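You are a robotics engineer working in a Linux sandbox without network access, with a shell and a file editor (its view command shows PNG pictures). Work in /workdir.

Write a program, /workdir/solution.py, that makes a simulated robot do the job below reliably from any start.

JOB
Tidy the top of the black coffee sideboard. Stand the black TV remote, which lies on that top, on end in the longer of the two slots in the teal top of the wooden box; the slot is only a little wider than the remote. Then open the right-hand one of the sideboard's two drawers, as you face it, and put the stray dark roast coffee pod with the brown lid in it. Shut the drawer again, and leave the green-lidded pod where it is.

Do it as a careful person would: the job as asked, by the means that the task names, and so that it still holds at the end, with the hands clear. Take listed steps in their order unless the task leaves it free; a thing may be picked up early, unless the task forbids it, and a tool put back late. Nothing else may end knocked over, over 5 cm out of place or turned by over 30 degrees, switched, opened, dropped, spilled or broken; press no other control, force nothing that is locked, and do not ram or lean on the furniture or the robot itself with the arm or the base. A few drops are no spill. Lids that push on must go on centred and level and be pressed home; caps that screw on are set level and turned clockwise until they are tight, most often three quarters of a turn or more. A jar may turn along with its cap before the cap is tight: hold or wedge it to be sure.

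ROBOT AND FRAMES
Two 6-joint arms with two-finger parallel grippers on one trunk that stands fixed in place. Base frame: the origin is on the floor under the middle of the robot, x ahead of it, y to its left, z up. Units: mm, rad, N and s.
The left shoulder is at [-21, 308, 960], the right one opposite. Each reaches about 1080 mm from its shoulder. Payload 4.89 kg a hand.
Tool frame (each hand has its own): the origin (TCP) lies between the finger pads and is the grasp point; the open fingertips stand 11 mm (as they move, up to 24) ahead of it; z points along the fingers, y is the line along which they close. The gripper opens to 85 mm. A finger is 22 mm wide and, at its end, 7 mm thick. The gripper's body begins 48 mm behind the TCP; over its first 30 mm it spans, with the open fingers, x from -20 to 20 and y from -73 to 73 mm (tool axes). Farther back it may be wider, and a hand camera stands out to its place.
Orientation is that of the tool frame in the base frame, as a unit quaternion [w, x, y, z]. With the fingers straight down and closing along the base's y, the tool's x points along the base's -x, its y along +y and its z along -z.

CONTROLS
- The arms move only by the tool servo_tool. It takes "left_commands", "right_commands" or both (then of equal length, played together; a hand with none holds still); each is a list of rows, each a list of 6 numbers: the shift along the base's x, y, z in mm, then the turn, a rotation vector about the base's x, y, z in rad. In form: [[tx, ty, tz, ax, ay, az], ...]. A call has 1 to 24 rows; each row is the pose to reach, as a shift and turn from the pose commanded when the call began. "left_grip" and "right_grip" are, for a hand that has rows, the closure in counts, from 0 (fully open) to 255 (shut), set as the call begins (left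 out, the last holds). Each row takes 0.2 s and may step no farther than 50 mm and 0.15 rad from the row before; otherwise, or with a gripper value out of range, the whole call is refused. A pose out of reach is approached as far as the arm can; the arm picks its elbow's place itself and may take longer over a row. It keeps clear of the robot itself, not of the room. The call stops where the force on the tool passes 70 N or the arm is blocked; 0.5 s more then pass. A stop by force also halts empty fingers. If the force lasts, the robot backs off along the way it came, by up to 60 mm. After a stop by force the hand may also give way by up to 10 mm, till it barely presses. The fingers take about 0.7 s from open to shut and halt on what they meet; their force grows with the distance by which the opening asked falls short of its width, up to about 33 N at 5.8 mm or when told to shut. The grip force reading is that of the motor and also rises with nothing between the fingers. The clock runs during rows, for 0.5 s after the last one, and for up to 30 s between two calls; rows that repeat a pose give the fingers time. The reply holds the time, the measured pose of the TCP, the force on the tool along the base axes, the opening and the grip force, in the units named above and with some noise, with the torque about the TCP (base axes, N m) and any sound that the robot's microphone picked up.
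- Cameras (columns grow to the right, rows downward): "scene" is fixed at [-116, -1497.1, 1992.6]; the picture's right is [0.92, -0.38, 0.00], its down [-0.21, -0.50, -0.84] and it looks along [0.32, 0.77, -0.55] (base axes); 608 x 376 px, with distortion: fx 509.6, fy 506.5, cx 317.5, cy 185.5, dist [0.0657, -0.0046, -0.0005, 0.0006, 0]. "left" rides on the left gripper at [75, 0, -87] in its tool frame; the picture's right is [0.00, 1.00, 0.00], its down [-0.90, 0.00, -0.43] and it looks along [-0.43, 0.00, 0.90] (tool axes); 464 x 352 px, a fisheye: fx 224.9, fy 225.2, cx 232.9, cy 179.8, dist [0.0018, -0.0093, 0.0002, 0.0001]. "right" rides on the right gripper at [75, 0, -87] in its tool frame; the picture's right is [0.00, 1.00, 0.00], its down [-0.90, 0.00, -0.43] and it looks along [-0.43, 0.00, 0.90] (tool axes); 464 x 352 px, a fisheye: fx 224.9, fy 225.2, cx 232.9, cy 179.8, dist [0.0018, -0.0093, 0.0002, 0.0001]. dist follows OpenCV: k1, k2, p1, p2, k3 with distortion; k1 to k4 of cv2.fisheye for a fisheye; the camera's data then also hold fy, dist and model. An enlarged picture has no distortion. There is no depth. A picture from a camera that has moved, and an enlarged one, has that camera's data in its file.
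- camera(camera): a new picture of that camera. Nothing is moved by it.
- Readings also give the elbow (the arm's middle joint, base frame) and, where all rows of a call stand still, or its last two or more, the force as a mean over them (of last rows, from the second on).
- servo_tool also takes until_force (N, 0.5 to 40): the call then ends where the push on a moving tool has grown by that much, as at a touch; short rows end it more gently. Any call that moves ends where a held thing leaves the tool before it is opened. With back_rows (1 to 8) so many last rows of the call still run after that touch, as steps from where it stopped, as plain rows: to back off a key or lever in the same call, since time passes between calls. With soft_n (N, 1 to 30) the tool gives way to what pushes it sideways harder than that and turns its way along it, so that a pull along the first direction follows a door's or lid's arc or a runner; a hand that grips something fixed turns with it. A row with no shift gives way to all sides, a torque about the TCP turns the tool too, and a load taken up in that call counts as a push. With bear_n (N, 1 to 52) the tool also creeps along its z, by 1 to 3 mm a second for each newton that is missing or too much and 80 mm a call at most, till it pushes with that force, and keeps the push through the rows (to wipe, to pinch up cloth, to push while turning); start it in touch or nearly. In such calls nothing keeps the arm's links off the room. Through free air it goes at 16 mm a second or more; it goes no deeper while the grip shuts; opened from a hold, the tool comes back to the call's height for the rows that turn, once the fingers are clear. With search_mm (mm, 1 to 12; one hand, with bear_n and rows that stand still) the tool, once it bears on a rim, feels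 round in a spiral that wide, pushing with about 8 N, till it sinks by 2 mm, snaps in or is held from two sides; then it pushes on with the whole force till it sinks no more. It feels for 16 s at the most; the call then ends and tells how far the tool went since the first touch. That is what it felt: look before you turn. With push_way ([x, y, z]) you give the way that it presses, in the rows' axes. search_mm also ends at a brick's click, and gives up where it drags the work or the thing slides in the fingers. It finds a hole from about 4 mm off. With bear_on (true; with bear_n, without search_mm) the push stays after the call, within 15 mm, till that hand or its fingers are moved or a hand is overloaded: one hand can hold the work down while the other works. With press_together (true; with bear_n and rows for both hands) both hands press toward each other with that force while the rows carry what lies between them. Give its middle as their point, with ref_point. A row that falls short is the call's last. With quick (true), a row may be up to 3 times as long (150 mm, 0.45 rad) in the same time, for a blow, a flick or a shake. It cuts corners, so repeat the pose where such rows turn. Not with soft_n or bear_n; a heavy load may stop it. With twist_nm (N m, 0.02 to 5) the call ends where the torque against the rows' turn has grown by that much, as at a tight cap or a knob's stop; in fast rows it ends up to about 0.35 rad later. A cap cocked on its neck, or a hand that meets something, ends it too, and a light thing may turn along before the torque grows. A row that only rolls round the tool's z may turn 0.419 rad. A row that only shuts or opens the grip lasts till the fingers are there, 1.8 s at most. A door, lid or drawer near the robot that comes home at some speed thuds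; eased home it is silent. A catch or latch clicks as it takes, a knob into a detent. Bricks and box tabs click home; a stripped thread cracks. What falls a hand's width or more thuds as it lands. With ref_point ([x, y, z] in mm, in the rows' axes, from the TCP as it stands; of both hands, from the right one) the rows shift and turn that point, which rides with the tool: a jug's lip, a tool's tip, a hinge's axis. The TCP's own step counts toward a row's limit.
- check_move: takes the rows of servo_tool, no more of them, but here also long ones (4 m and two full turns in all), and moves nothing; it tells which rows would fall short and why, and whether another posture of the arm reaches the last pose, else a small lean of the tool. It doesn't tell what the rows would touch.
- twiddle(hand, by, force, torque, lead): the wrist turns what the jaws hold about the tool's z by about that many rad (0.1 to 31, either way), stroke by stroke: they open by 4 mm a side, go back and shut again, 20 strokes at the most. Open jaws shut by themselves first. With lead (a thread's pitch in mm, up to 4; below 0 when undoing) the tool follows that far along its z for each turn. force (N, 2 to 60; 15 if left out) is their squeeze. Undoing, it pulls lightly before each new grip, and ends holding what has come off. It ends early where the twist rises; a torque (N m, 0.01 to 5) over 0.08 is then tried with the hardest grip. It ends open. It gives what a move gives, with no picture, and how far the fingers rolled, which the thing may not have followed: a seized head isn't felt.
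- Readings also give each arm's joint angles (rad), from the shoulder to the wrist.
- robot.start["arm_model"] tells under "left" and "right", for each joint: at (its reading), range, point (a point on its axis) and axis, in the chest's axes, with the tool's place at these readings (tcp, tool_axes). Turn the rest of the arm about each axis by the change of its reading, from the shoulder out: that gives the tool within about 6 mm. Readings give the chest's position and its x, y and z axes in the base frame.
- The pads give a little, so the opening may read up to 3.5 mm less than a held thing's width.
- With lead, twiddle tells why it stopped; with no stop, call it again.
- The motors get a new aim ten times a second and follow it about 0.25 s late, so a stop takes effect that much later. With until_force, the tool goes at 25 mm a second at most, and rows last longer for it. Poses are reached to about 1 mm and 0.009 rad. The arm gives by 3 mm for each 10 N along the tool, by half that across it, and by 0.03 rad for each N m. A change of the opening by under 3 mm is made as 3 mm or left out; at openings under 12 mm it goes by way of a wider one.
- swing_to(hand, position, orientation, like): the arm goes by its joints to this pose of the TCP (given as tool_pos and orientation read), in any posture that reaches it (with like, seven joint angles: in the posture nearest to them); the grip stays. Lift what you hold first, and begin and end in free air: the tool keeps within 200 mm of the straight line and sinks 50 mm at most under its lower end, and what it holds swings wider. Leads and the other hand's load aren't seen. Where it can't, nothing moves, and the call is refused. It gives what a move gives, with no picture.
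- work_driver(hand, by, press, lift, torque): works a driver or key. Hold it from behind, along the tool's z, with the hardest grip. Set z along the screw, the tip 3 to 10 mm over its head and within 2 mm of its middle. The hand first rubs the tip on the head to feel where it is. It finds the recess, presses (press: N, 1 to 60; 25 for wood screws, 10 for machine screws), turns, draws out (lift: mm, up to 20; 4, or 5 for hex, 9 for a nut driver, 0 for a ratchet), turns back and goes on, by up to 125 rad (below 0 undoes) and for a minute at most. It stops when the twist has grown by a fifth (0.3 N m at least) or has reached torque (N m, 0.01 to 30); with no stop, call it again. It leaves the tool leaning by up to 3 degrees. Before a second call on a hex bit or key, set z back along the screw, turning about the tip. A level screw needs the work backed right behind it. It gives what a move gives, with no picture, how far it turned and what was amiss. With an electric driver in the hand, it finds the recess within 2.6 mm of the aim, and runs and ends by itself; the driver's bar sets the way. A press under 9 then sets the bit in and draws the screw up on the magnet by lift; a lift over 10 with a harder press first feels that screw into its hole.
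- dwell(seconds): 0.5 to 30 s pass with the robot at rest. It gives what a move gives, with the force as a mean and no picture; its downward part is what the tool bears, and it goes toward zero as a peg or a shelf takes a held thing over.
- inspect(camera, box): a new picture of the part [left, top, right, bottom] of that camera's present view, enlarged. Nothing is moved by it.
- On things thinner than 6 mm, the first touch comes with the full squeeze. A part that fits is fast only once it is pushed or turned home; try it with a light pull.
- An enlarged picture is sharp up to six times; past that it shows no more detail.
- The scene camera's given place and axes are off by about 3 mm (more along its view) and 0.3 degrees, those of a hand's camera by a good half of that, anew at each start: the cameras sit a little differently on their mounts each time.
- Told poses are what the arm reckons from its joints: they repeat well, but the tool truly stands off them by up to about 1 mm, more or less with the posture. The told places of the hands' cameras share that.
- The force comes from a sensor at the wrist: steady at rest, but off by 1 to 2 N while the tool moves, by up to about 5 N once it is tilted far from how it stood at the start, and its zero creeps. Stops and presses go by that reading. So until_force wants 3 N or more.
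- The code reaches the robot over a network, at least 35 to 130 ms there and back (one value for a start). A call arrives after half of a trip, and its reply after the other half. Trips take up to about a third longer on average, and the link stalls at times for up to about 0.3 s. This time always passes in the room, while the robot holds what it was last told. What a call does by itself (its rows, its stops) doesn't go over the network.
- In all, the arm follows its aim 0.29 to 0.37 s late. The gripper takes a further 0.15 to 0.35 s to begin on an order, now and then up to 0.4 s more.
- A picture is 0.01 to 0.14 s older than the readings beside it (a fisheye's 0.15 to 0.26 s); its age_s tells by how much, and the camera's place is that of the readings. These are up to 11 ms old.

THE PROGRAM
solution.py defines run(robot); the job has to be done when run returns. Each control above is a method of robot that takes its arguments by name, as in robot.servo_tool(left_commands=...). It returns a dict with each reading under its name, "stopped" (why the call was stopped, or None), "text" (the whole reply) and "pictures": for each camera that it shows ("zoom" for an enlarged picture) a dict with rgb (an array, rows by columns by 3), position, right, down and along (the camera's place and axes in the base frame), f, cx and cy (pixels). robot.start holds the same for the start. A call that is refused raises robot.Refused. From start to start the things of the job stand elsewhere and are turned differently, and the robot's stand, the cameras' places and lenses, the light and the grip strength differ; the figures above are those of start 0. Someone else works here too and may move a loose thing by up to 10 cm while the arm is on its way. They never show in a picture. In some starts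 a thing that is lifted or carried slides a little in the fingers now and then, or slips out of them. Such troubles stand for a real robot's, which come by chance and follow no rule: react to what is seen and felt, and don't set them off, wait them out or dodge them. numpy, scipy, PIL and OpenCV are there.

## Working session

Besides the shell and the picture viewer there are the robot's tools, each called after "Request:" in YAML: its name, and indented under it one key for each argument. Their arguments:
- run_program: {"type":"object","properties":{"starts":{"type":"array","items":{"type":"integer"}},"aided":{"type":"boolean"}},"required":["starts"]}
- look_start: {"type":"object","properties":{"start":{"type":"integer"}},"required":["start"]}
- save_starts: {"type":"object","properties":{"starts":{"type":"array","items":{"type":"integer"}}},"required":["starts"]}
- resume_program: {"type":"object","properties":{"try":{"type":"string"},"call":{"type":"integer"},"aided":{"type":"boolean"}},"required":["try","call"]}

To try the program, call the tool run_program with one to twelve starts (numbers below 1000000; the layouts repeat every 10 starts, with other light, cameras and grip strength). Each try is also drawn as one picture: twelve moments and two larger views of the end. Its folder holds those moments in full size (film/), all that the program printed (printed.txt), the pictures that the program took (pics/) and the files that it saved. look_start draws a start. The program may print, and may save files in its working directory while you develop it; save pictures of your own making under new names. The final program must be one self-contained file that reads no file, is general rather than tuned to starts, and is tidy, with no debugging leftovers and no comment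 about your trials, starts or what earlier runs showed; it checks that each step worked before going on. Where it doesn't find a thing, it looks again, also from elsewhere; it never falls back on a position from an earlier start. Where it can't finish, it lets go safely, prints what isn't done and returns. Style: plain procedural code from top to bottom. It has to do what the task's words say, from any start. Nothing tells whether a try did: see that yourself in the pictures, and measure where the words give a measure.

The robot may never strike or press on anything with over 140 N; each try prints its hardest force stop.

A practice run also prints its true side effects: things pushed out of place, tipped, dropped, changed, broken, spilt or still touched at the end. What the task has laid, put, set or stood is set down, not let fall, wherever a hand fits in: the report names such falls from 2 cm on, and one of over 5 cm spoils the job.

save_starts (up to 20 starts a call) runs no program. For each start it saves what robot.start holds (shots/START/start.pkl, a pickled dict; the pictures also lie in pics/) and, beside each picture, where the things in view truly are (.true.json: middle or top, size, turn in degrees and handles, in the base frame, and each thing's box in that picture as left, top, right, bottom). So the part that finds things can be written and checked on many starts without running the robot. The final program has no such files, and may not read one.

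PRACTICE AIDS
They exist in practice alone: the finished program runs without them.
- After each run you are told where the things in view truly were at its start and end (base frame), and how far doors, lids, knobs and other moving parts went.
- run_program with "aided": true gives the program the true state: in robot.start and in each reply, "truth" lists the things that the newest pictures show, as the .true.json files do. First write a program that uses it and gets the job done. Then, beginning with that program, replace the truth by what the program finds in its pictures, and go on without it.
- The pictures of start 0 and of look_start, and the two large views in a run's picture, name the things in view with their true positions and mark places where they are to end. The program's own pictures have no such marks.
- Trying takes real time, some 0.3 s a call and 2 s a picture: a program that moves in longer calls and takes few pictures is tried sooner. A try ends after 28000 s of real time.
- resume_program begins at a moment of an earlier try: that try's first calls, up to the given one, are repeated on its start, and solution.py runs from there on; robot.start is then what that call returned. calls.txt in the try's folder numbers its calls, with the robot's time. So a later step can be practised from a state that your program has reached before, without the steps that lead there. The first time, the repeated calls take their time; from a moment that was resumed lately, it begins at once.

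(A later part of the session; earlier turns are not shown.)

View /workdir/pics/m_scene.png

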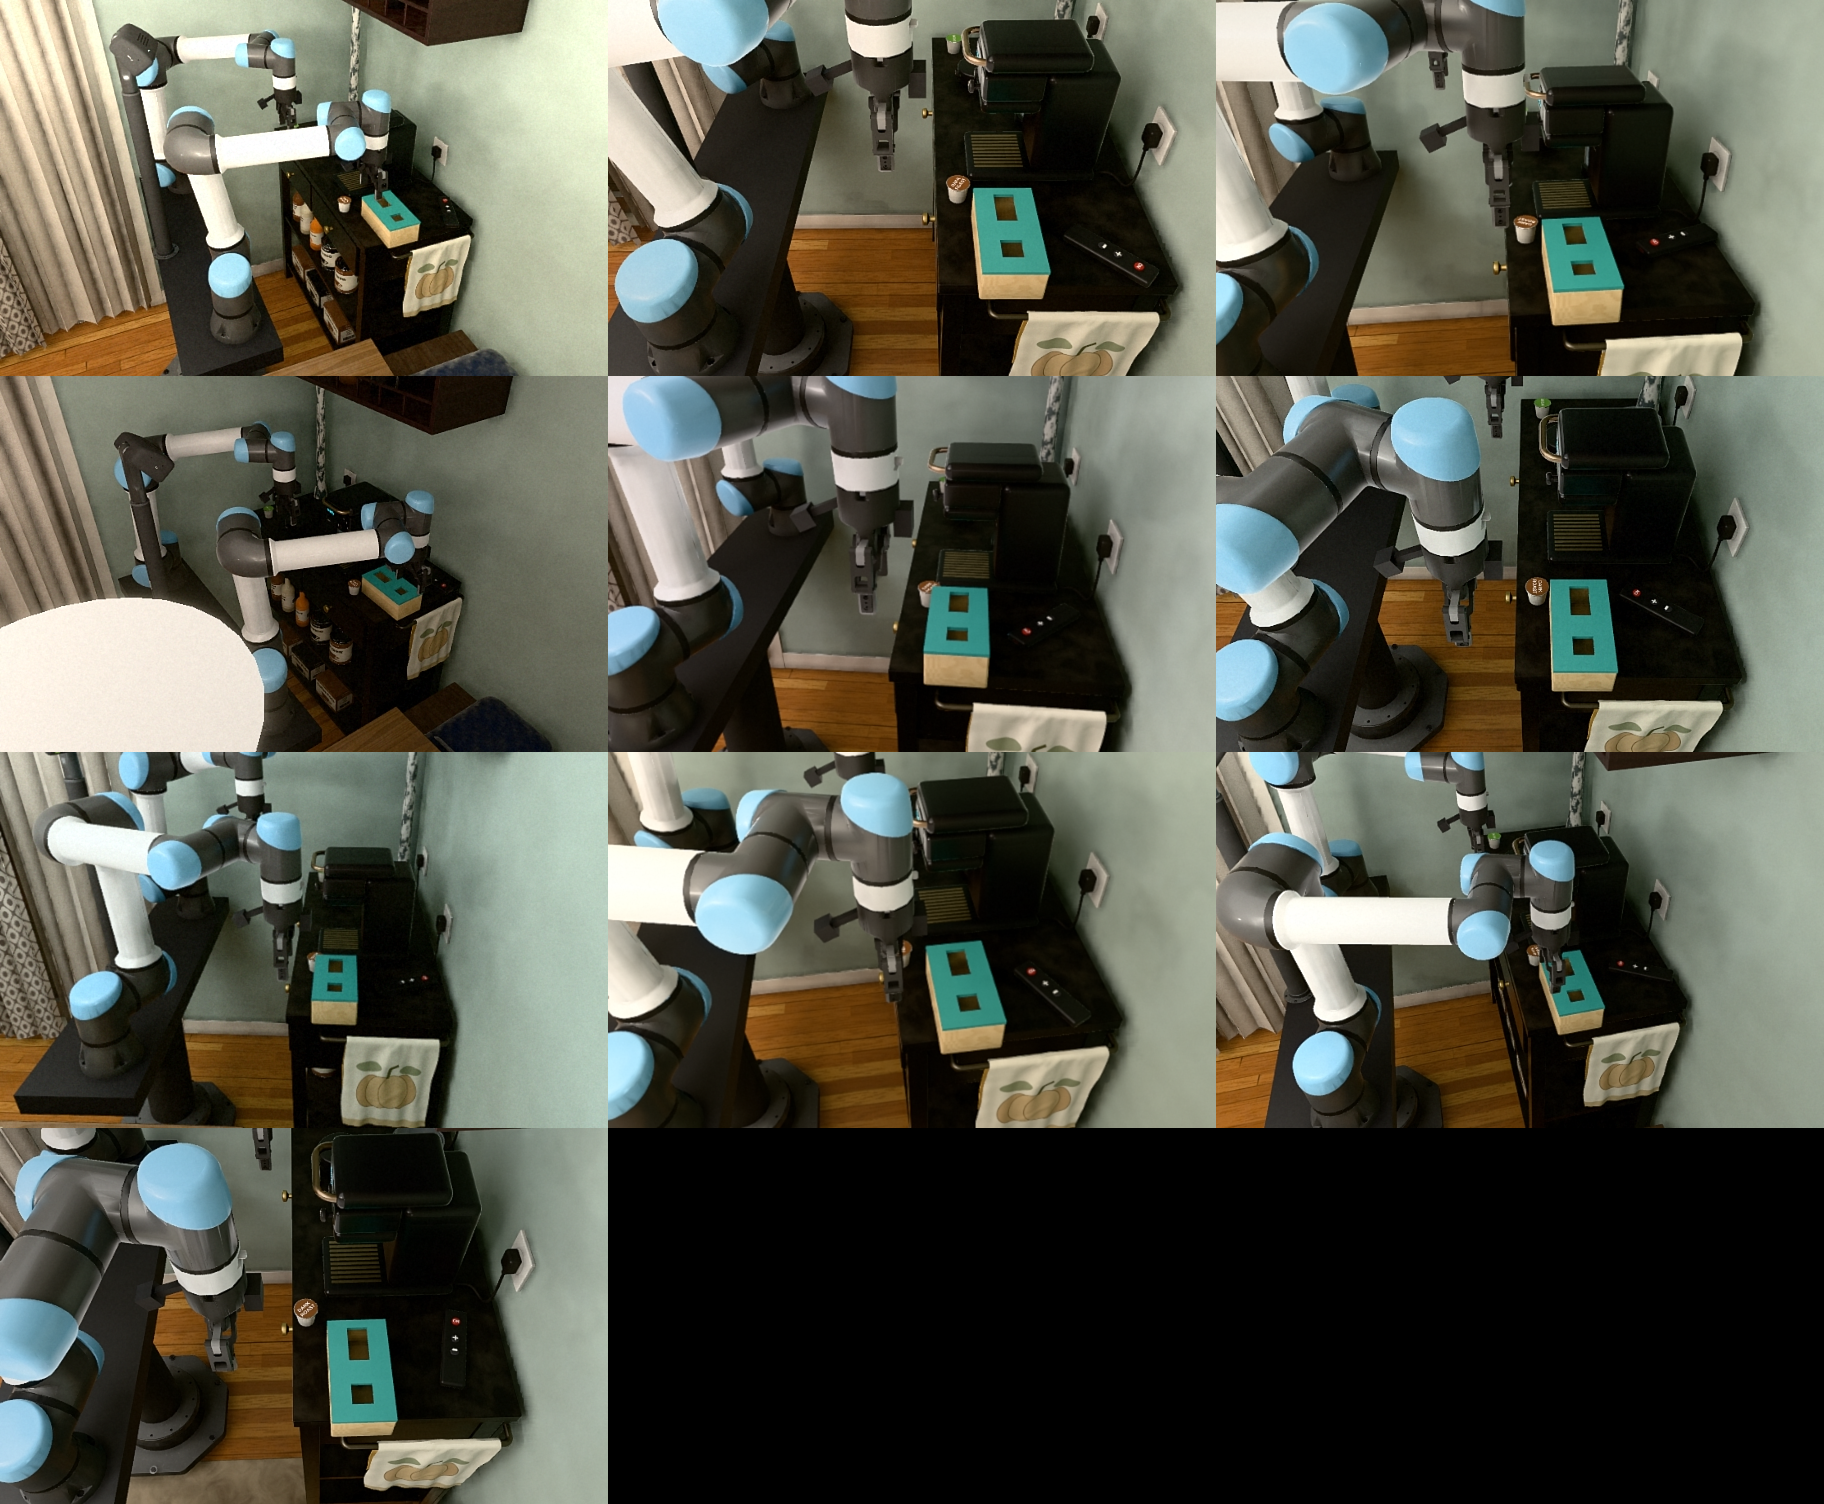

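View /workdir/pics/m_right.png

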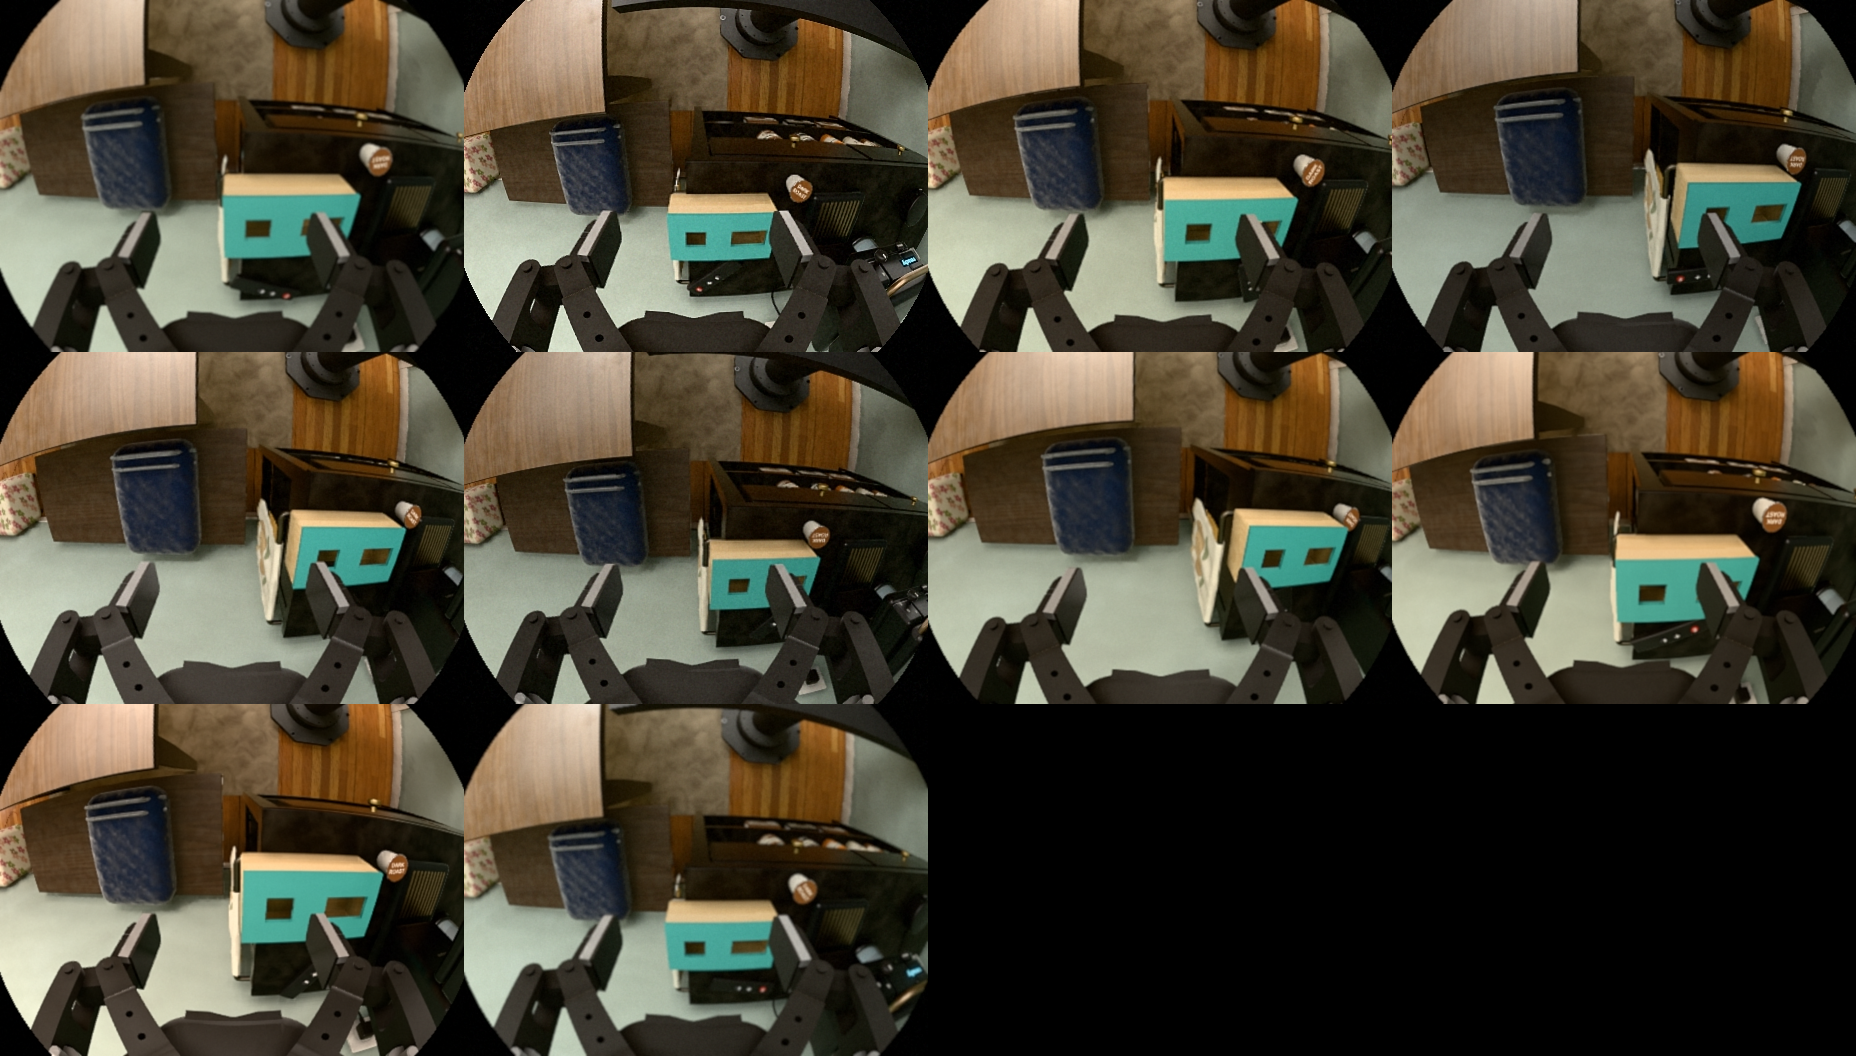

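```bash
cd /workdir; cat > summ.py <<'E'
import json,pickle,numpy as np
names=set()
for s in range(20):
    d=pickle.load(open(f'shots/{s}/start.pkl','rb'))
    T={}
    for c in ['scene','right','left']:
        for t in json.load(open(f'shots/{s}/pics/000_{c}.true.json'))['things']: T[t['name']]=t
    print(s,'L',d['left_tool_pos'],'R',d['right_tool_pos'],'f',d['pictures']['right']['f'],d['pictures']['right']['cx'], '|', *[(n[:6],T[n]['centre'],T[n].get('yaw')) for n in ['tv remote','dark roast coffee pod','shape sorter','coffee pod drawer'] if n in T])
    for n,t in T.items():
        if n not in names:
            names.add(n)
            if s>0: print('    NEW',t)
E
python3 summ.py
```

```text
0 L [387.9, 17.9, 1198.9] R [503.5, -396.0, 1163.8] f 224.9 232.9 | ('tv rem', [861.0, -319.0, 928.0], -23.0) ('dark r', [534.0, -159.0, 941.0], -82.0) ('shape ', [630.0, -310.0, 958.0], 90.0) ('coffee', [645.0, -120.0, 802.0], None)
1 L [387.4, 29.7, 1201.2] R [430.0, -359.8, 1227.5] f 224.9 232.9 | ('tv rem', [820.0, -315.0, 928.0], -132.0) ('dark r', [550.0, -157.0, 941.0], 59.0) ('shape ', [630.0, -310.0, 958.0], 90.0) ('coffee', [645.0, -120.0, 802.0], None)
2 L [387.2, 25.3, 1205.7] R [497.2, -413.9, 1163.1] f 224.9 232.9 | ('tv rem', [848.0, -202.0, 928.0], 109.0) ('dark r', [547.0, -162.0, 941.0], 154.0) ('shape ', [630.0, -310.0, 958.0], 90.0) ('coffee', [645.0, -120.0, 802.0], None)
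    NEW {'name': 'remote power button', 'centre': [796.0, -220.0, 938.0], 'handles': [[796.0, -220.0, 940.0]], 'moves': 'slides', 'axis': [0.0, 0.0, -1.0], 'now': -0.0, 'shut_open': [0.0, 2.0]}
3 L [388.2, -4.5, 1204.0] R [523.2, -494.0, 1162.4] f 224.9 232.9 | ('tv rem', [831.0, -317.0, 928.0], -176.0) ('dark r', [550.0, -200.0, 941.0], -90.0) ('shape ', [630.0, -310.0, 958.0], 90.0) ('coffee', [645.0, -120.0, 802.0], None)
4 L [386.9, 31.6, 1214.8] R [519.5, -510.1, 1191.5] f 224.9 232.9 | ('tv rem', [804.0, -231.0, 928.0], 133.0) ('dark r', [565.0, -161.0, 941.0], 59.0) ('shape ', [630.0, -310.0, 958.0], 90.0) ('coffee', [645.0, -120.0, 802.0], None)
5 L [469.2, 65.3, 1176.6] R [451.2, -438.0, 1217.3] f 224.9 232.9 | ('tv rem', [799.0, -231.0, 928.0], 54.0) ('dark r', [550.0, -200.0, 941.0], -90.0) ('shape ', [630.0, -310.0, 958.0], 90.0) ('coffee', [645.0, -120.0, 802.0], None)
    NEW {'name': 'milk frother base', 'centre': [630.0, 310.0, 943.0], 'size': [116.0, 116.0, 45.0], 'yaw': -90.0, 'tilt': 0, 'foot_top_z': [920.0, 965.0], 'box': [327, 187, 387, 250]}
6 L [388.0, -3.2, 1231.7] R [530.7, -535.6, 1179.0] f 224.9 232.9 | ('tv rem', [823.0, -243.0, 928.0], -70.0) ('dark r', [572.0, -165.0, 941.0], -117.0) ('shape ', [630.0, -310.0, 958.0], 90.0) ('coffee', [645.0, -120.0, 802.0], None)
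    NEW {'name': 'long sorter hole', 'top': [630.0, -261.0, 926.0], 'size': [68.0, 38.0], 'yaw': 90.0}
7 L [474.3, 2.2, 1159.7] R [496.0, -399.3, 1141.6] f 224.9 232.9 | ('tv rem', [808.0, -303.0, 928.0], 27.0) ('dark r', [526.0, -173.0, 941.0], -89.0) ('shape ', [630.0, -310.0, 958.0], 90.0) ('coffee', [645.0, -120.0, 802.0], None)
    NEW {'name': 'volume up button', 'centre': [801.0, -290.0, 938.0], 'handles': [[801.0, -290.0, 940.0]], 'moves': 'slides', 'axis': [0.0, 0.0, -1.0], 'now': -0.0, 'shut_open': [0.0, 2.0]}
    NEW {'name': 'volume down button', 'centre': [815.0, -316.0, 938.0], 'handles': [[815.0, -316.0, 940.0]], 'moves': 'slides', 'axis': [0.0, 0.0, -1.0], 'now': -0.0, 'shut_open': [0.0, 2.0]}
8 L [467.5, 81.0, 1144.1] R [546.2, -422.5, 1157.5] f 224.9 232.9 | ('tv rem', [845.0, -256.0, 928.0], 60.0) ('dark r', [579.0, -150.0, 941.0], 95.0) ('shape ', [630.0, -310.0, 958.0], 90.0) ('coffee', [645.0, -120.0, 802.0], None)
    NEW {'name': 'tea drawer', 'centre': [645.0, 300.0, 802.0], 'handles': [[483.0, 300.0, 815.0]], 'moves': 'slides', 'axis': [-1.0, 0.0, 0.0], 'now': 0.0, 'shut_open': [0.0, 288.0], 'box': [241, 123, 426, 160]}
    NEW {'name': 'decaf coffee pod', 'centre': [570.0, 470.0, 941.0], 'size': [49.0, 47.0, 42.0], 'yaw': -90.0, 'tilt': 0, 'foot_top_z': [920.0, 962.0], 'box': [413, 184, 439, 214]}
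9 L [469.2, 68.7, 1171.6] R [433.2, -355.7, 1209.1] f 224.9 232.9 | ('tv rem', [824.0, -239.0, 928.0], -12.0) ('dark r', [535.0, -159.0, 941.0], 43.0) ('shape ', [630.0, -310.0, 958.0], 90.0) ('coffee', [645.0, -120.0, 802.0], None)
10 L [383.8, 53.0, 1193.3] R [564.6, -569.2, 1147.8] f 224.9 232.9 | ('tv rem', [861.0, -319.0, 928.0], -23.0) ('dark r', [534.0, -159.0, 941.0], -82.0) ('shape ', [630.0, -310.0, 958.0], 90.0) ('coffee', [645.0, -120.0, 802.0], None)
11 L [472.3, 43.7, 1149.5] R [438.3, -349.4, 1204.0] f 224.9 232.9 | ('tv rem', [820.0, -315.0, 928.0], -132.0) ('dark r', [550.0, -157.0, 941.0], 59.0) ('shape ', [630.0, -310.0, 958.0], 90.0) ('coffee', [645.0, -120.0, 802.0], None)
12 L [386.9, 27.2, 1224.9] R [445.7, -406.6, 1190.3] f 224.9 232.9 | ('tv rem', [848.0, -202.0, 928.0], 109.0) ('dark r', [547.0, -162.0, 941.0], 154.0) ('shape ', [630.0, -310.0, 958.0], 90.0) ('coffee', [645.0, -120.0, 802.0], None)
13 L [473.5, 26.4, 1139.1] R [550.5, -578.5, 1173.9] f 224.9 232.9 | ('tv rem', [831.0, -317.0, 928.0], -176.0) ('dark r', [550.0, -200.0, 941.0], -90.0) ('shape ', [630.0, -310.0, 958.0], 90.0) ('coffee', [645.0, -120.0, 802.0], None)
14 L [384.9, 48.6, 1245.3] R [548.3, -419.5, 1203.6] f 224.9 232.9 | ('tv rem', [804.0, -231.0, 928.0], 133.0) ('dark r', [565.0, -161.0, 941.0], 59.0) ('shape ', [630.0, -310.0, 958.0], 90.0) ('coffee', [645.0, -120.0, 802.0], None)
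15 L [383.2, 60.5, 1239.0] R [544.5, -525.5, 1144.2] f 224.9 232.9 | ('tv rem', [799.0, -231.0, 928.0], 54.0) ('dark r', [550.0, -200.0, 941.0], -90.0) ('shape ', [630.0, -310.0, 958.0], 90.0) ('coffee', [645.0, -120.0, 802.0], None)
16 L [387.0, 34.3, 1196.3] R [416.8, -432.2, 1206.5] f 224.9 232.9 | ('tv rem', [823.0, -243.0, 928.0], -70.0) ('dark r', [572.0, -165.0, 941.0], -117.0) ('shape ', [630.0, -310.0, 958.0], 90.0) ('coffee', [645.0, -120.0, 802.0], None)
17 L [388.1, 0.4, 1228.2] R [513.6, -512.4, 1210.4] f 224.9 232.9 | ('tv rem', [808.0, -303.0, 928.0], 27.0) ('dark r', [526.0, -173.0, 941.0], -89.0) ('shape ', [630.0, -310.0, 958.0], 90.0) ('coffee', [645.0, -120.0, 802.0], None)
18 L [388.0, -2.9, 1227.1] R [584.4, -459.9, 1144.5] f 224.9 232.9 | ('tv rem', [845.0, -256.0, 928.0], 60.0) ('dark r', [579.0, -150.0, 941.0], 95.0) ('shape ', [630.0, -310.0, 958.0], 90.0) ('coffee', [645.0, -120.0, 802.0], None)
    NEW {'name': 'pumpkin dish towel', 'centre': [771.0, -417.0, 755.0], 'corners': [[885.0, -400.0, 814.0], [655.0, -409.0, 783.0], [657.0, -421.0, 791.0], [890.0, -425.0, 836.0]], 'top_z': 884.0, 'own_corners': [[661.0, -419.0, 578.0], [883.0, -422.0, 585.0], [880.0, -402.0, 697.0], [656.0, -412.0, 704.0]], 'lies_open': 0.06}
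19 L [387.1, 25.6, 1199.8] R [498.2, -405.2, 1162.1] f 224.9 232.9 | ('tv rem', [824.0, -239.0, 928.0], -12.0) ('dark r', [535.0, -159.0, 941.0], 43.0) ('shape ', [630.0, -310.0, 958.0], 90.0) ('coffee', [645.0, -120.0, 802.0], None)
```

View /workdir/runs/002_start1/pics/000_scene.png

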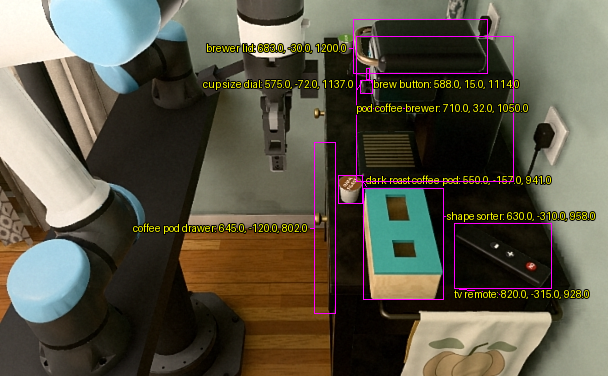

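```bash
cd /workdir; cat > base.py <<'E'
import numpy as np, cv2, time, pickle
from scipy.spatial.transform import Rotation as Rot

def unit(v):
    v=np.asarray(v,float); return v/np.linalg.norm(v)
def pose(r,hand):
    w,x,y,z=r[hand+'_orientation']
    return np.array(r[hand+'_tool_pos'],float),Rot.from_quat([x,y,z,w]).as_matrix()
def frame(z,y):
    z=unit(z); y=unit(np.asarray(y,float)-np.dot(y,z)*z)
    return np.column_stack([np.cross(y,z),y,z])
def tilt(deg,yaw=0):
    t=np.radians(deg)
    return Rot.from_euler('z',yaw,degrees=True).as_matrix()@frame([np.sin(t),0,-np.cos(t)],[0,1,0])
S={}
def go(robot,hand,p,R,step=40,turn=0.12,**kw):
    p0,R0=pose(S['r'],hand)
    d=np.asarray(p,float)-p0; w=Rot.from_matrix(R@R0.T).as_rotvec()
    n=max(1,int(np.ceil(max(np.linalg.norm(d)/step,np.linalg.norm(w)/turn))))
    k=0
    while k<n:
        m=min(24,n-k)
        rows=[list(map(float,np.r_[d,w]*(i+1)/n)) for i in range(m)]
        r=robot.servo_tool(**{hand+'_commands':rows},**kw); S['r']=r; k+=m
        if r['stopped']: print('STOP',r['stopped']); break
    q,Q=pose(S['r'],hand)
    print('go',hand,np.round(p,1),'err',np.round(q-p,1),round(float(np.linalg.norm(Rot.from_matrix(Q@R.T).as_rotvec())),3),'F',r[hand+'_force'],'q',r[hand+'_joint angles'],'t',r['clock'])
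    return r
E
cat base.py > solution.py; cat >> solution.py <<'E'

def run(robot):
    S['r']=robot.start
    t=time.time()
    r=go(robot,'left',[330,300,1230],tilt(0))
    print(r['text']); print(r.keys(), r['pictures'].keys(), time.time()-t)
    go(robot,'right',[560,-290,1180],tilt(0))
    r=robot.camera(camera='right'); print(r['text'], r.keys())
    go(robot,'right',[680,-290,1130],tilt(0))
    r=robot.camera(camera='right')
    r=robot.inspect(camera='right',box=[132,130,332,282]); print(r['text']); print({k:(v if k!='rgb' else v.shape) for k,v in r['pictures']['zoom'].items()})
    go(robot,'right',[780,-290,1100],tilt(0))
    r=robot.camera(camera='right')
    r=robot.inspect(camera='right',box=[132,130,332,282])
    go(robot,'right',[680,-290,1130],tilt(40))
    r=robot.camera(camera='right')
    go(robot,'right',[560,-290,1180],tilt(90))
    r=robot.camera(camera='right')
    go(robot,'right',[440,-200,1100],tilt(40))
    go(robot,'right',[400,-120,900],tilt(40))
    r=robot.camera(camera='right')
    r=robot.inspect(camera='right',box=[182,130,282,206])
    r=robot.camera(camera='scene')
    r=robot.camera(camera='left')
    print(time.time()-t)
E
```

```text
(no output)
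```

Request:
run_program:
  starts: [0]

```text
start 0: the program ran to its end; ended at 16 s after 19 calls; force stops 0; side effects: none; picture: runs/003_start0/film.png
truly, at the start (base frame, mm): tv remote middle [861.0, -319.0, 928.0], turned -23.0 degrees; coffee pod drawer middle [645.0, -120.0, 802.0], slid to 0.0 (shut 0.0, open 288.0); dark roast coffee pod middle [534.0, -159.0, 941.0], turned -82.0 degrees; cup size dial middle [575.0, -72.0, 1137.0], turned to 0.0 degrees (shut 0.0, open 100.0); brew button middle [588.0, 15.0, 1114.0], slid to -0.0 (shut 0.0, open 2.0); shape sorter middle [630.0, -310.0, 958.0], turned 90.0 degrees; brewer lid middle [683.0, -30.0, 1200.0], turned to -0.0 degrees (shut 0.0, open 80.0); pod coffee brewer middle [710.0, 32.0, 1050.0], turned -90.0 degrees; brewer water tank middle [765.0, 115.0, 1042.0], turned -90.0 degrees; frother button middle [570.0, 310.0, 941.0], slid to -0.0 (shut 0.0, open 2.0)
truly, at the end (base frame, mm): tv remote middle [861.0, -319.0, 928.0], turned -23.0 degrees; long sorter hole top [630.0, -261.0, 926.0], turned 90.0 degrees; coffee pod drawer middle [645.0, -120.0, 802.0], slid to 0.0 (shut 0.0, open 288.0); dark roast coffee pod middle [534.0, -159.0, 941.0], turned -82.0 degrees; cup size dial middle [575.0, -72.0, 1137.0], turned to 0.0 degrees (shut 0.0, open 100.0); shape sorter middle [630.0, -310.0, 958.0], turned 90.0 degrees; frother button middle [570.0, 310.0, 941.0], slid to -0.0 (shut 0.0, open 2.0); pod coffee brewer middle [710.0, 32.0, 1050.0], turned -90.0 degrees; decaf coffee pod middle [570.0, 470.0, 941.0], turned -90.0 degrees; milk frother base middle [630.0, 310.0, 943.0], turned -90.0 degrees; brewer lid middle [683.0, -30.0, 1200.0], turned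 to -0.0 degrees (shut 0.0, open 80.0); cold brew can middle [600.0, -68.0, 505.0], turned -90.0 degrees
truly, parts that move: coffee pod drawer slides from 0 (shut) to 288 (open) mm: 0 at the start, 0 to 0 on the way, 0 at the end; cup size dial turns from 0 (shut) to 100 (open) degrees: 0 at the start, 0 to 0 on the way, 0 at the end; brew button slides from 0 (shut) to 2 (open) mm: -0 at the start, -0 to -0 on the way, -0 at the end; brewer lid turns from 0 (shut) to 80 (open) degrees: -0 at the start, -0 to -0 on the way, -0 at the end; frother button slides from 0 (shut) to 2 (open) mm: -0 at the start, -0 to -0 on the way, -0 at the end; volume down button slides from 0 (shut) to 2 (open) mm: -0 at the start, -0 to -0 on the way, -0 at the end; volume up button slides from 0 (shut) to 2 (open) mm: -0 at the start, -0 to -0 on the way, -0 at the end; remote power button slides from 0 (shut) to 2 (open) mm: -0 at the start, -0 to -0 on the way, -0 at the end
clock: 2.4
left_tool_pos: [329.7, 300.3, 1230.0]
left_orientation: [0.001, 0.0, 1.0, -0.001]
left_force: [0.0, -0.2, 0.1]
left_torque: [0.04, -0.01, -0.01]
left_opening: 85.2
left_finger_force: 0.1
left_joint angles: [-0.056, -0.503, 0.0, 1.71, 1.21, 1.569, -0.056]
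left_elbow: [-144.1, 402.1, 1333.0]
right_tool_pos: [503.6, -395.9, 1163.8]
right_orientation: [0.0, -0.001, 1.0, -0.001]
right_force: [-0.1, 0.5, -0.3]
right_torque: [-0.07, -0.02, 0.0]
right_opening: 85.2
right_finger_force: 0.0
right_joint angles: [-0.251, -0.159, 0.0, 1.663, 1.504, 1.573, -0.253]
right_elbow: [-4.2, -396.0, 1380.0]
left joints allow a turn about the tool's z of: [2.967, -2.967]
chest position: [0.1, 0.0, 960.0]
chest axes: [[1.0, 0.0001, 0.0], [-0.0001, 1.0, 0.0], [0.0, 0.0, 1.0]]
dict_keys(['stopped', 'text', 'clock', 'left_tool_pos', 'left_orientation', 'left_force', 'left_torque', 'left_opening', 'left_finger_force', 'left_joint angles', 'left_elbow', 'right_tool_pos', 'right_orientation', 'right_force', 'right_torque', 'right_opening', 'right_finger_force', 'right_joint angles', 'right_elbow', "left joints allow a turn about the tool's z of", 'chest position', 'chest axes', 'pictures']) dict_keys([]) 3.8631136417388916
go right [ 560 -290 1180] err [-0.6  0.   0. ] 0.005 F [-0.9, -0.1, 0.0] q [-0.007, 0.021, 0.0, 1.456, 1.475, 1.574, -0.009] t 3.9
taken dict_keys(['stopped', 'text', 'taken', 'pictures'])
go right [ 680 -290 1130] err [ 0.4 -0.6  0.1] 0.007 F [-0.6, 0.2, -0.2] q [-0.01, 0.305, 0.0, 1.248, 1.55, 1.566, -0.01] t 5.5
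2.00 times; it has an f, cx and cy of its own
{'position': array([ 605.3, -291.6, 1217. ]), 'right': array([-0.001 ,  1.    ,  0.0054]), 'down': array([ 0.9032, -0.0014,  0.4292]), 'along': array([ 0.4292,  0.0053, -0.9032]), 'f': 449.1, 'cx': 234.3, 'cy': 167.6, 'age_s': 0.238, 'rgb': (464, 464, 3)}
go right [ 780 -290 1100] err [0.  0.1 0.1] 0.009 F [-0.5, -0.8, -0.1] q [-0.007, 0.562, 0.0, 0.951, 1.518, 1.569, 0.0] t 6.8
go right [ 680 -290 1130] err [-0.5 -0.1 -0.7] 0.004 F [0.4, 0.9, 0.6] q [-0.007, 0.042, 0.0, 1.878, 2.618, 1.569, -0.007] t 8.8
go right [ 560 -290 1180] err [-0.1 -0.1  0.6] 0.003 F [0.0, 0.6, 2.1] q [-0.014, 0.019, 0.0, 2.438, 4.025, 1.559, -0.002] t 11.2
go right [ 440 -200 1100] err [ 0.   0.2 -0.1] 0.002 F [-0.2, -0.3, 1.1] q [0.337, -0.396, 0.0, 2.304, 2.58, 1.785, 0.262] t 13.5
go right [ 400 -120  900] err [0.4 0.2 0. ] 0.004 F [-0.4, 0.2, 1.6] q [0.63, 0.161, 0.0, 2.519, 3.278, 1.96, 0.508] t 15.5
32.19155931472778
```

```bash
cd /workdir; ls runs/003_start0 runs/003_start0/pics; cat runs/003_start0/calls.txt | cut -c1-150 | head -8; cat > mont.py <<'E'
import sys
from PIL import Image
out=sys.argv[1]; n=int(sys.argv[2]); fs=sys.argv[3:]
ims=[Image.open(f).convert('RGB') for f in fs]
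w=max(i.width for i in ims); h=max(i.height for i in ims)
im=Image.new('RGB',(w*n,h*((len(ims)+n-1)//n)))
for k,i in enumerate(ims): im.paste(i,((k%n)*w,(k//n)*h))
im.save(out)
E
python3 mont.py pics/a.png 3 $(ls runs/003_start0/pics/*.png | grep -v 000_)
```

```text
runs/003_start0:
calls.txt
film
film.png
pics
printed.txt
solution.py

runs/003_start0/pics:
000_left.json
000_left.png
000_right.json
000_right.png
000_scene.json
000_scene.png
003_right.json
003_right.png
006_right.json
006_right.png
007_zoom.json
007_zoom.png
009_right.json
009_right.png
010_zoom.json
010_zoom.png
012_right.json
012_right.png
015_right.json
015_right.png
018_right.json
018_right.png
019_zoom.json
019_zoom.png
020_scene.json
020_scene.png
021_left.json
021_left.png
1 2.4 s servo_tool
2 3.9 s servo_tool
3 4.0 s camera
4 5.5 s servo_tool
5 5.5 s camera
6 5.5 s inspect
7 6.8 s servo_tool
8 6.9 s camera
```

View /workdir/pics/a.png

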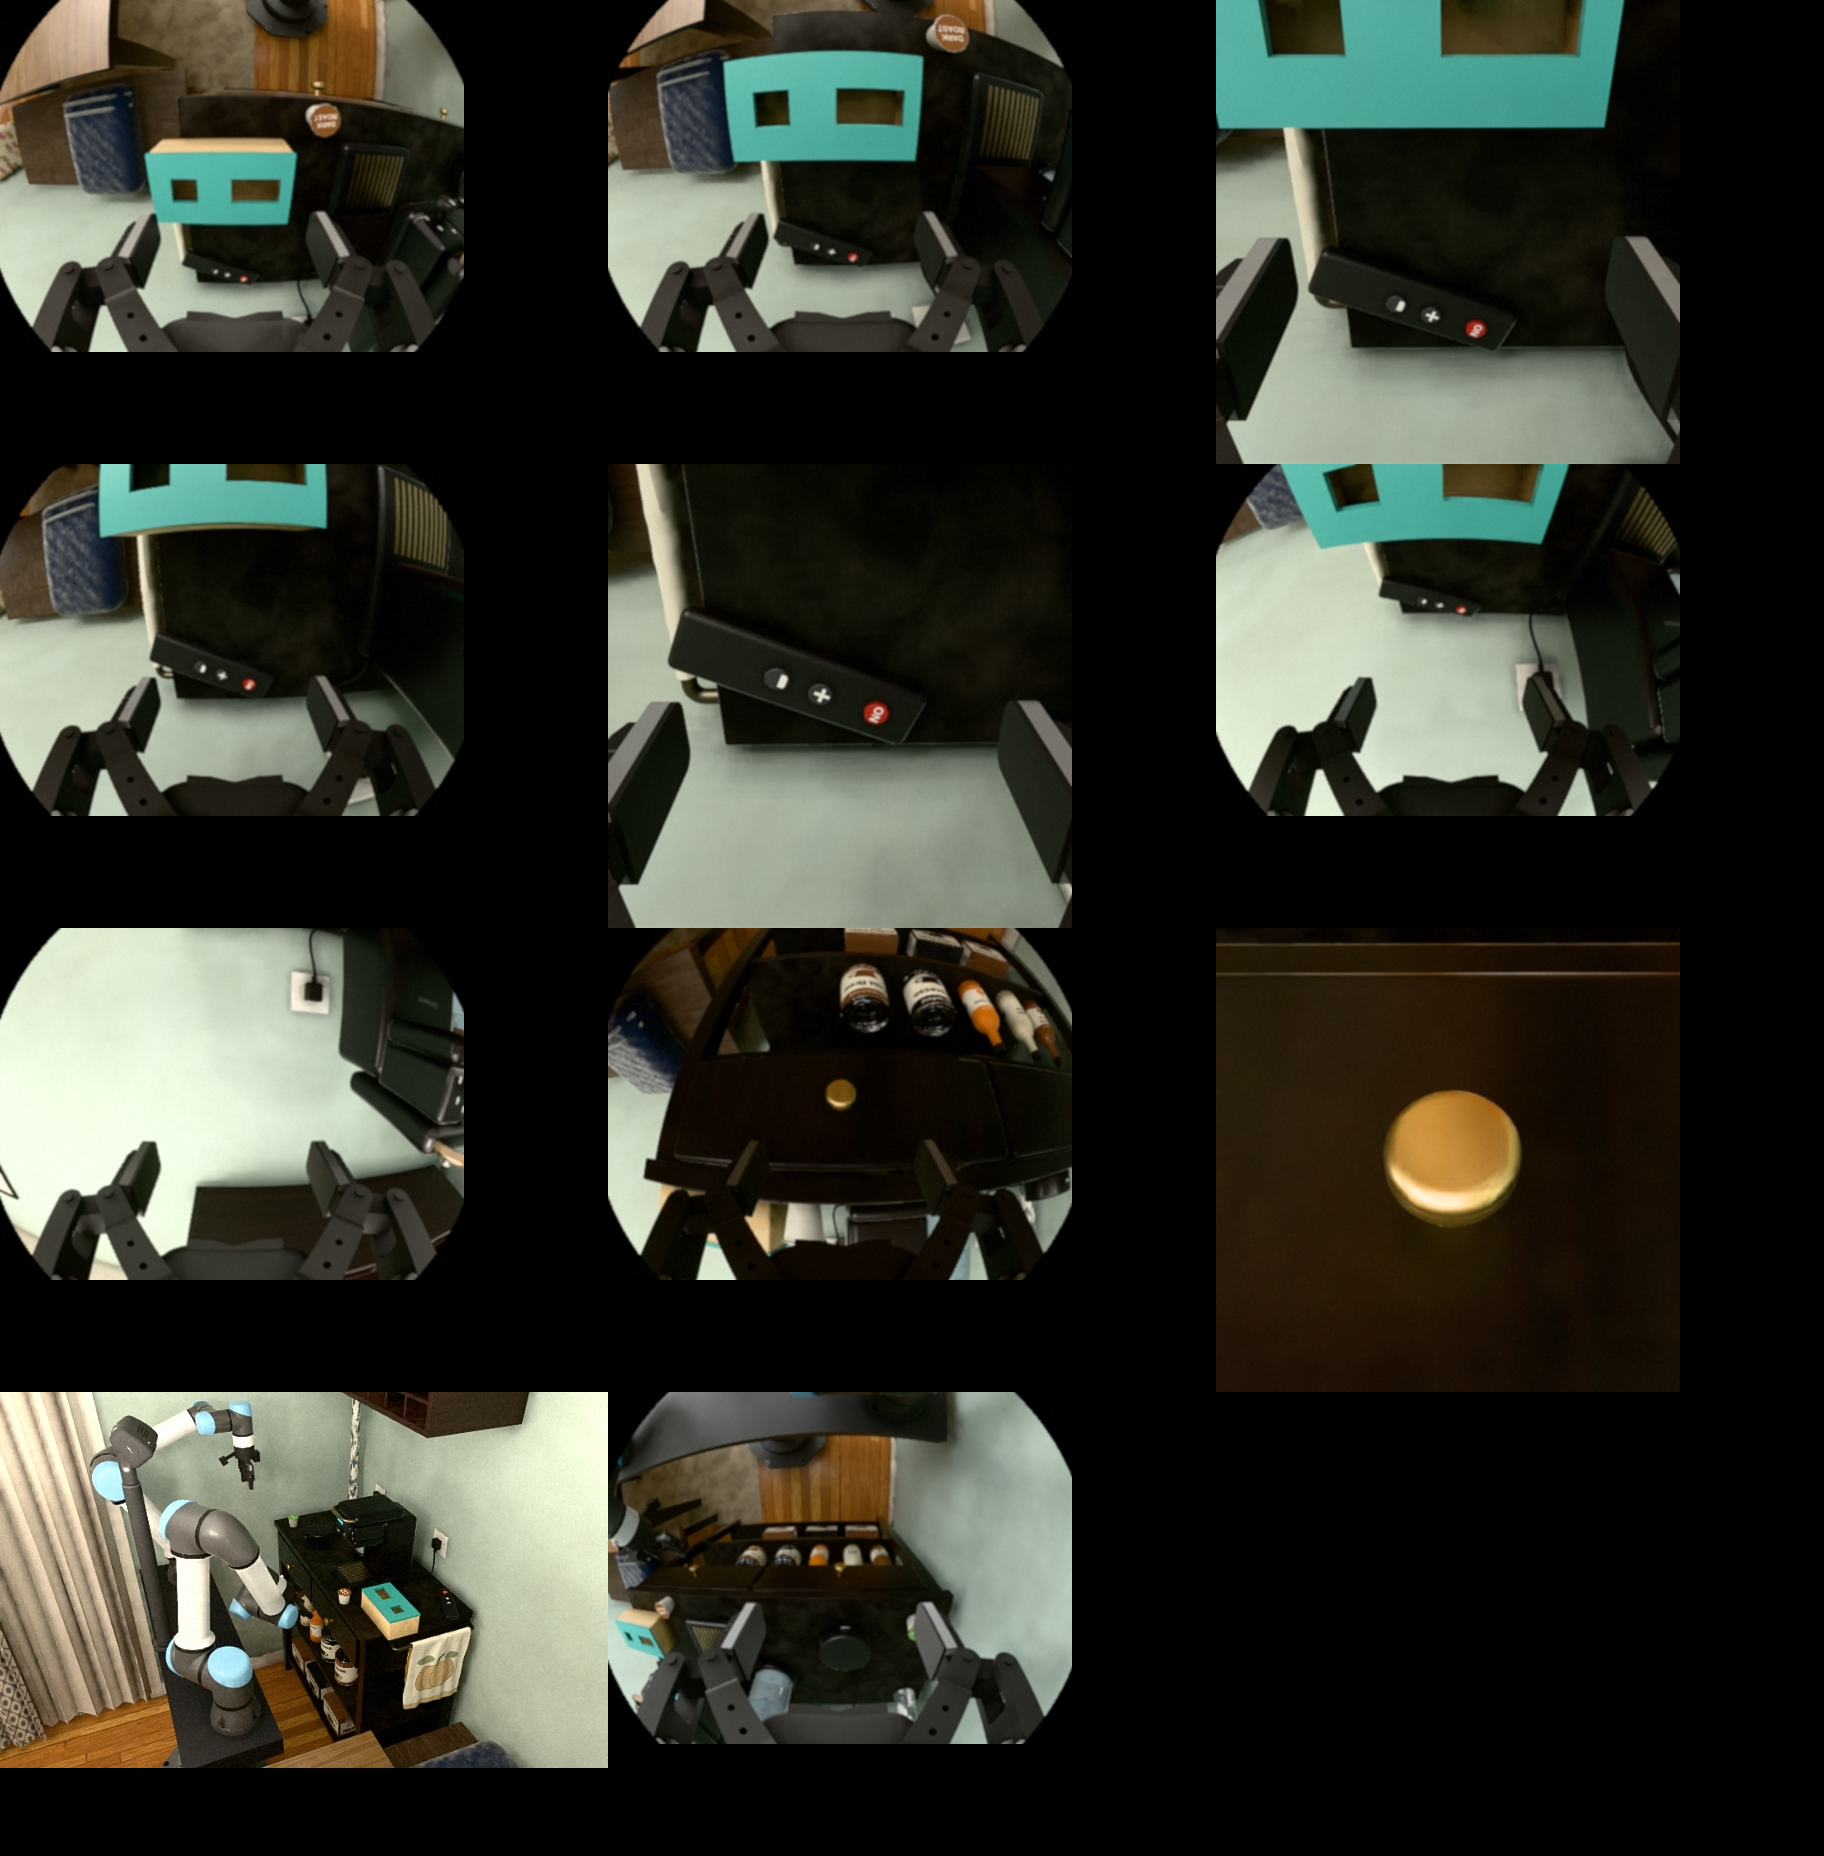

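```bash
cd /workdir; cat > cam.py <<'E'
import numpy as np, cv2, json
from PIL import Image
def load(path):
    c=json.load(open(path.replace('.png','.json')))
    for k in ('position','right','down','along','dist'):
        if k in c: c[k]=np.array(c[k],float)
    c['rgb']=np.array(Image.open(path).convert('RGB'))
    return c
def axes(c): return np.array([c['right'],c['down'],c['along']],float)
def rays(c,px):
    px=np.asarray(px,float).reshape(-1,2)
    xy=(px-[c['cx'],c['cy']])/[c['f'],c.get('fy',c['f'])]
    if c.get('model')=='fisheye':
        rd=np.maximum(np.hypot(*xy.T),1e-9); th=rd.copy(); k=c['dist']
        for _ in range(8): th=rd/(1+k[0]*th**2+k[1]*th**4+k[2]*th**6+k[3]*th**8)
        d=np.c_[xy*(np.sin(th)/rd)[:,None],np.cos(th)]
    else:
        if 'dist' in c: xy=cv2.undistortPoints(xy.reshape(-1,1,2),np.eye(3),np.array(c['dist'])).reshape(-1,2)
        d=np.c_[xy,np.ones(len(xy))]
    d=d@axes(c); return d/np.linalg.norm(d,axis=1)[:,None]
def project(c,P):
    q=(np.asarray(P,float).reshape(-1,3)-c['position'])@axes(c).T
    if c.get('model')=='fisheye':
        r=np.maximum(np.hypot(q[:,0],q[:,1]),1e-9); th=np.arctan2(r,q[:,2]); k=c['dist']
        xy=q[:,:2]*(th*(1+k[0]*th**2+k[1]*th**4+k[2]*th**6+k[3]*th**8)/r)[:,None]
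    else:
        xy=q[:,:2]/q[:,2:]
        if 'dist' in c:
            k=c['dist']; r2=(xy**2).sum(1); xy=xy*(1+k[0]*r2+k[1]*r2**2)[:,None]
    return xy*[c['f'],c.get('fy',c['f'])]+[c['cx'],c['cy']]
def onz(c,px,z,ax=2):
    d=rays(c,px); return c['position']+d*((z-c['position'][ax])/d[:,ax])[:,None]
def tri(obs):
    A=np.zeros((3,3)); b=np.zeros(3)
    for c,px in obs:
        d=rays(c,px)[0]; M=np.eye(3)-np.outer(d,d); A+=M; b+=M@c['position']
    return np.linalg.solve(A,b)
E
python3 - <<'E'
from cam import *
np.set_printoptions(precision=0,suppress=True)
P='runs/003_start0/pics/'
z=load(P+'010_zoom.png')
print('back edge',onz(z,[[118,280],[380,279],[78,50]],920))
print('buttons',onz(z,[[268,249],[213,230],[168,214]],940))
c=load(P+'003_right.png')
print('front edge',onz(c,[[180,97],[290,95],[460,123]],920))
print('box',onz(c,[[146,153],[295,153],[289,223],[157,221]],997))
a=load(P+'012_right.png'); b=load(P+'015_right.png'); s=load(P+'020_scene.png')
print('outlet corner',tri([(a,[299,201]),(b,[291,42])]))
print('plug',tri([(b,[314,62]),(s,[437,152])]))
print('cabinet back corner',tri([(b,[197,259]),(s,[521,30])]))
print('cab front',onz(s,[[428,45]],1500),onz(s,[[428,45]],1550))
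c=load(P+'009_right.png')
print('brewer',onz(c,[[380,30],[372,150],[365,190]],920))
E
python3 - <<'E'
from PIL import Image
a=Image.open('/workdir/runs/003_start0/pics/020_scene.png').crop((60,0,560,376)).resize((1500,1128),Image.LANCZOS)
a=a.point(lambda v:int(255*(v/255)**0.6)); a.save('/workdir/pics/a.png')
E
```

```text
back edge [[ 926. -378.  920.]
 [ 927. -182.  920.]
 [ 756. -381.  920.]]
buttons [[ 884. -269.  940.]
 [ 869. -305.  940.]
 [ 856. -333.  940.]]
front edge [[ 509. -373.  920.]
 [ 505. -204.  920.]
 [ 499.  247.  920.]]
box [[ 574. -407.  997.]
 [ 575. -211.  997.]
 [ 686. -206.  997.]
 [ 684. -408.  997.]]
outlet corner [ 937. -174. 1020.]
plug [ 935. -127. 1056.]
cabinet back corner [ 938. -398. 1580.]
cab front [[ 783. -206. 1500.]] [[ 691. -337. 1550.]]
brewer [[618. -96. 920.]
 [788. -92. 920.]
 [853. -88. 920.]]
```

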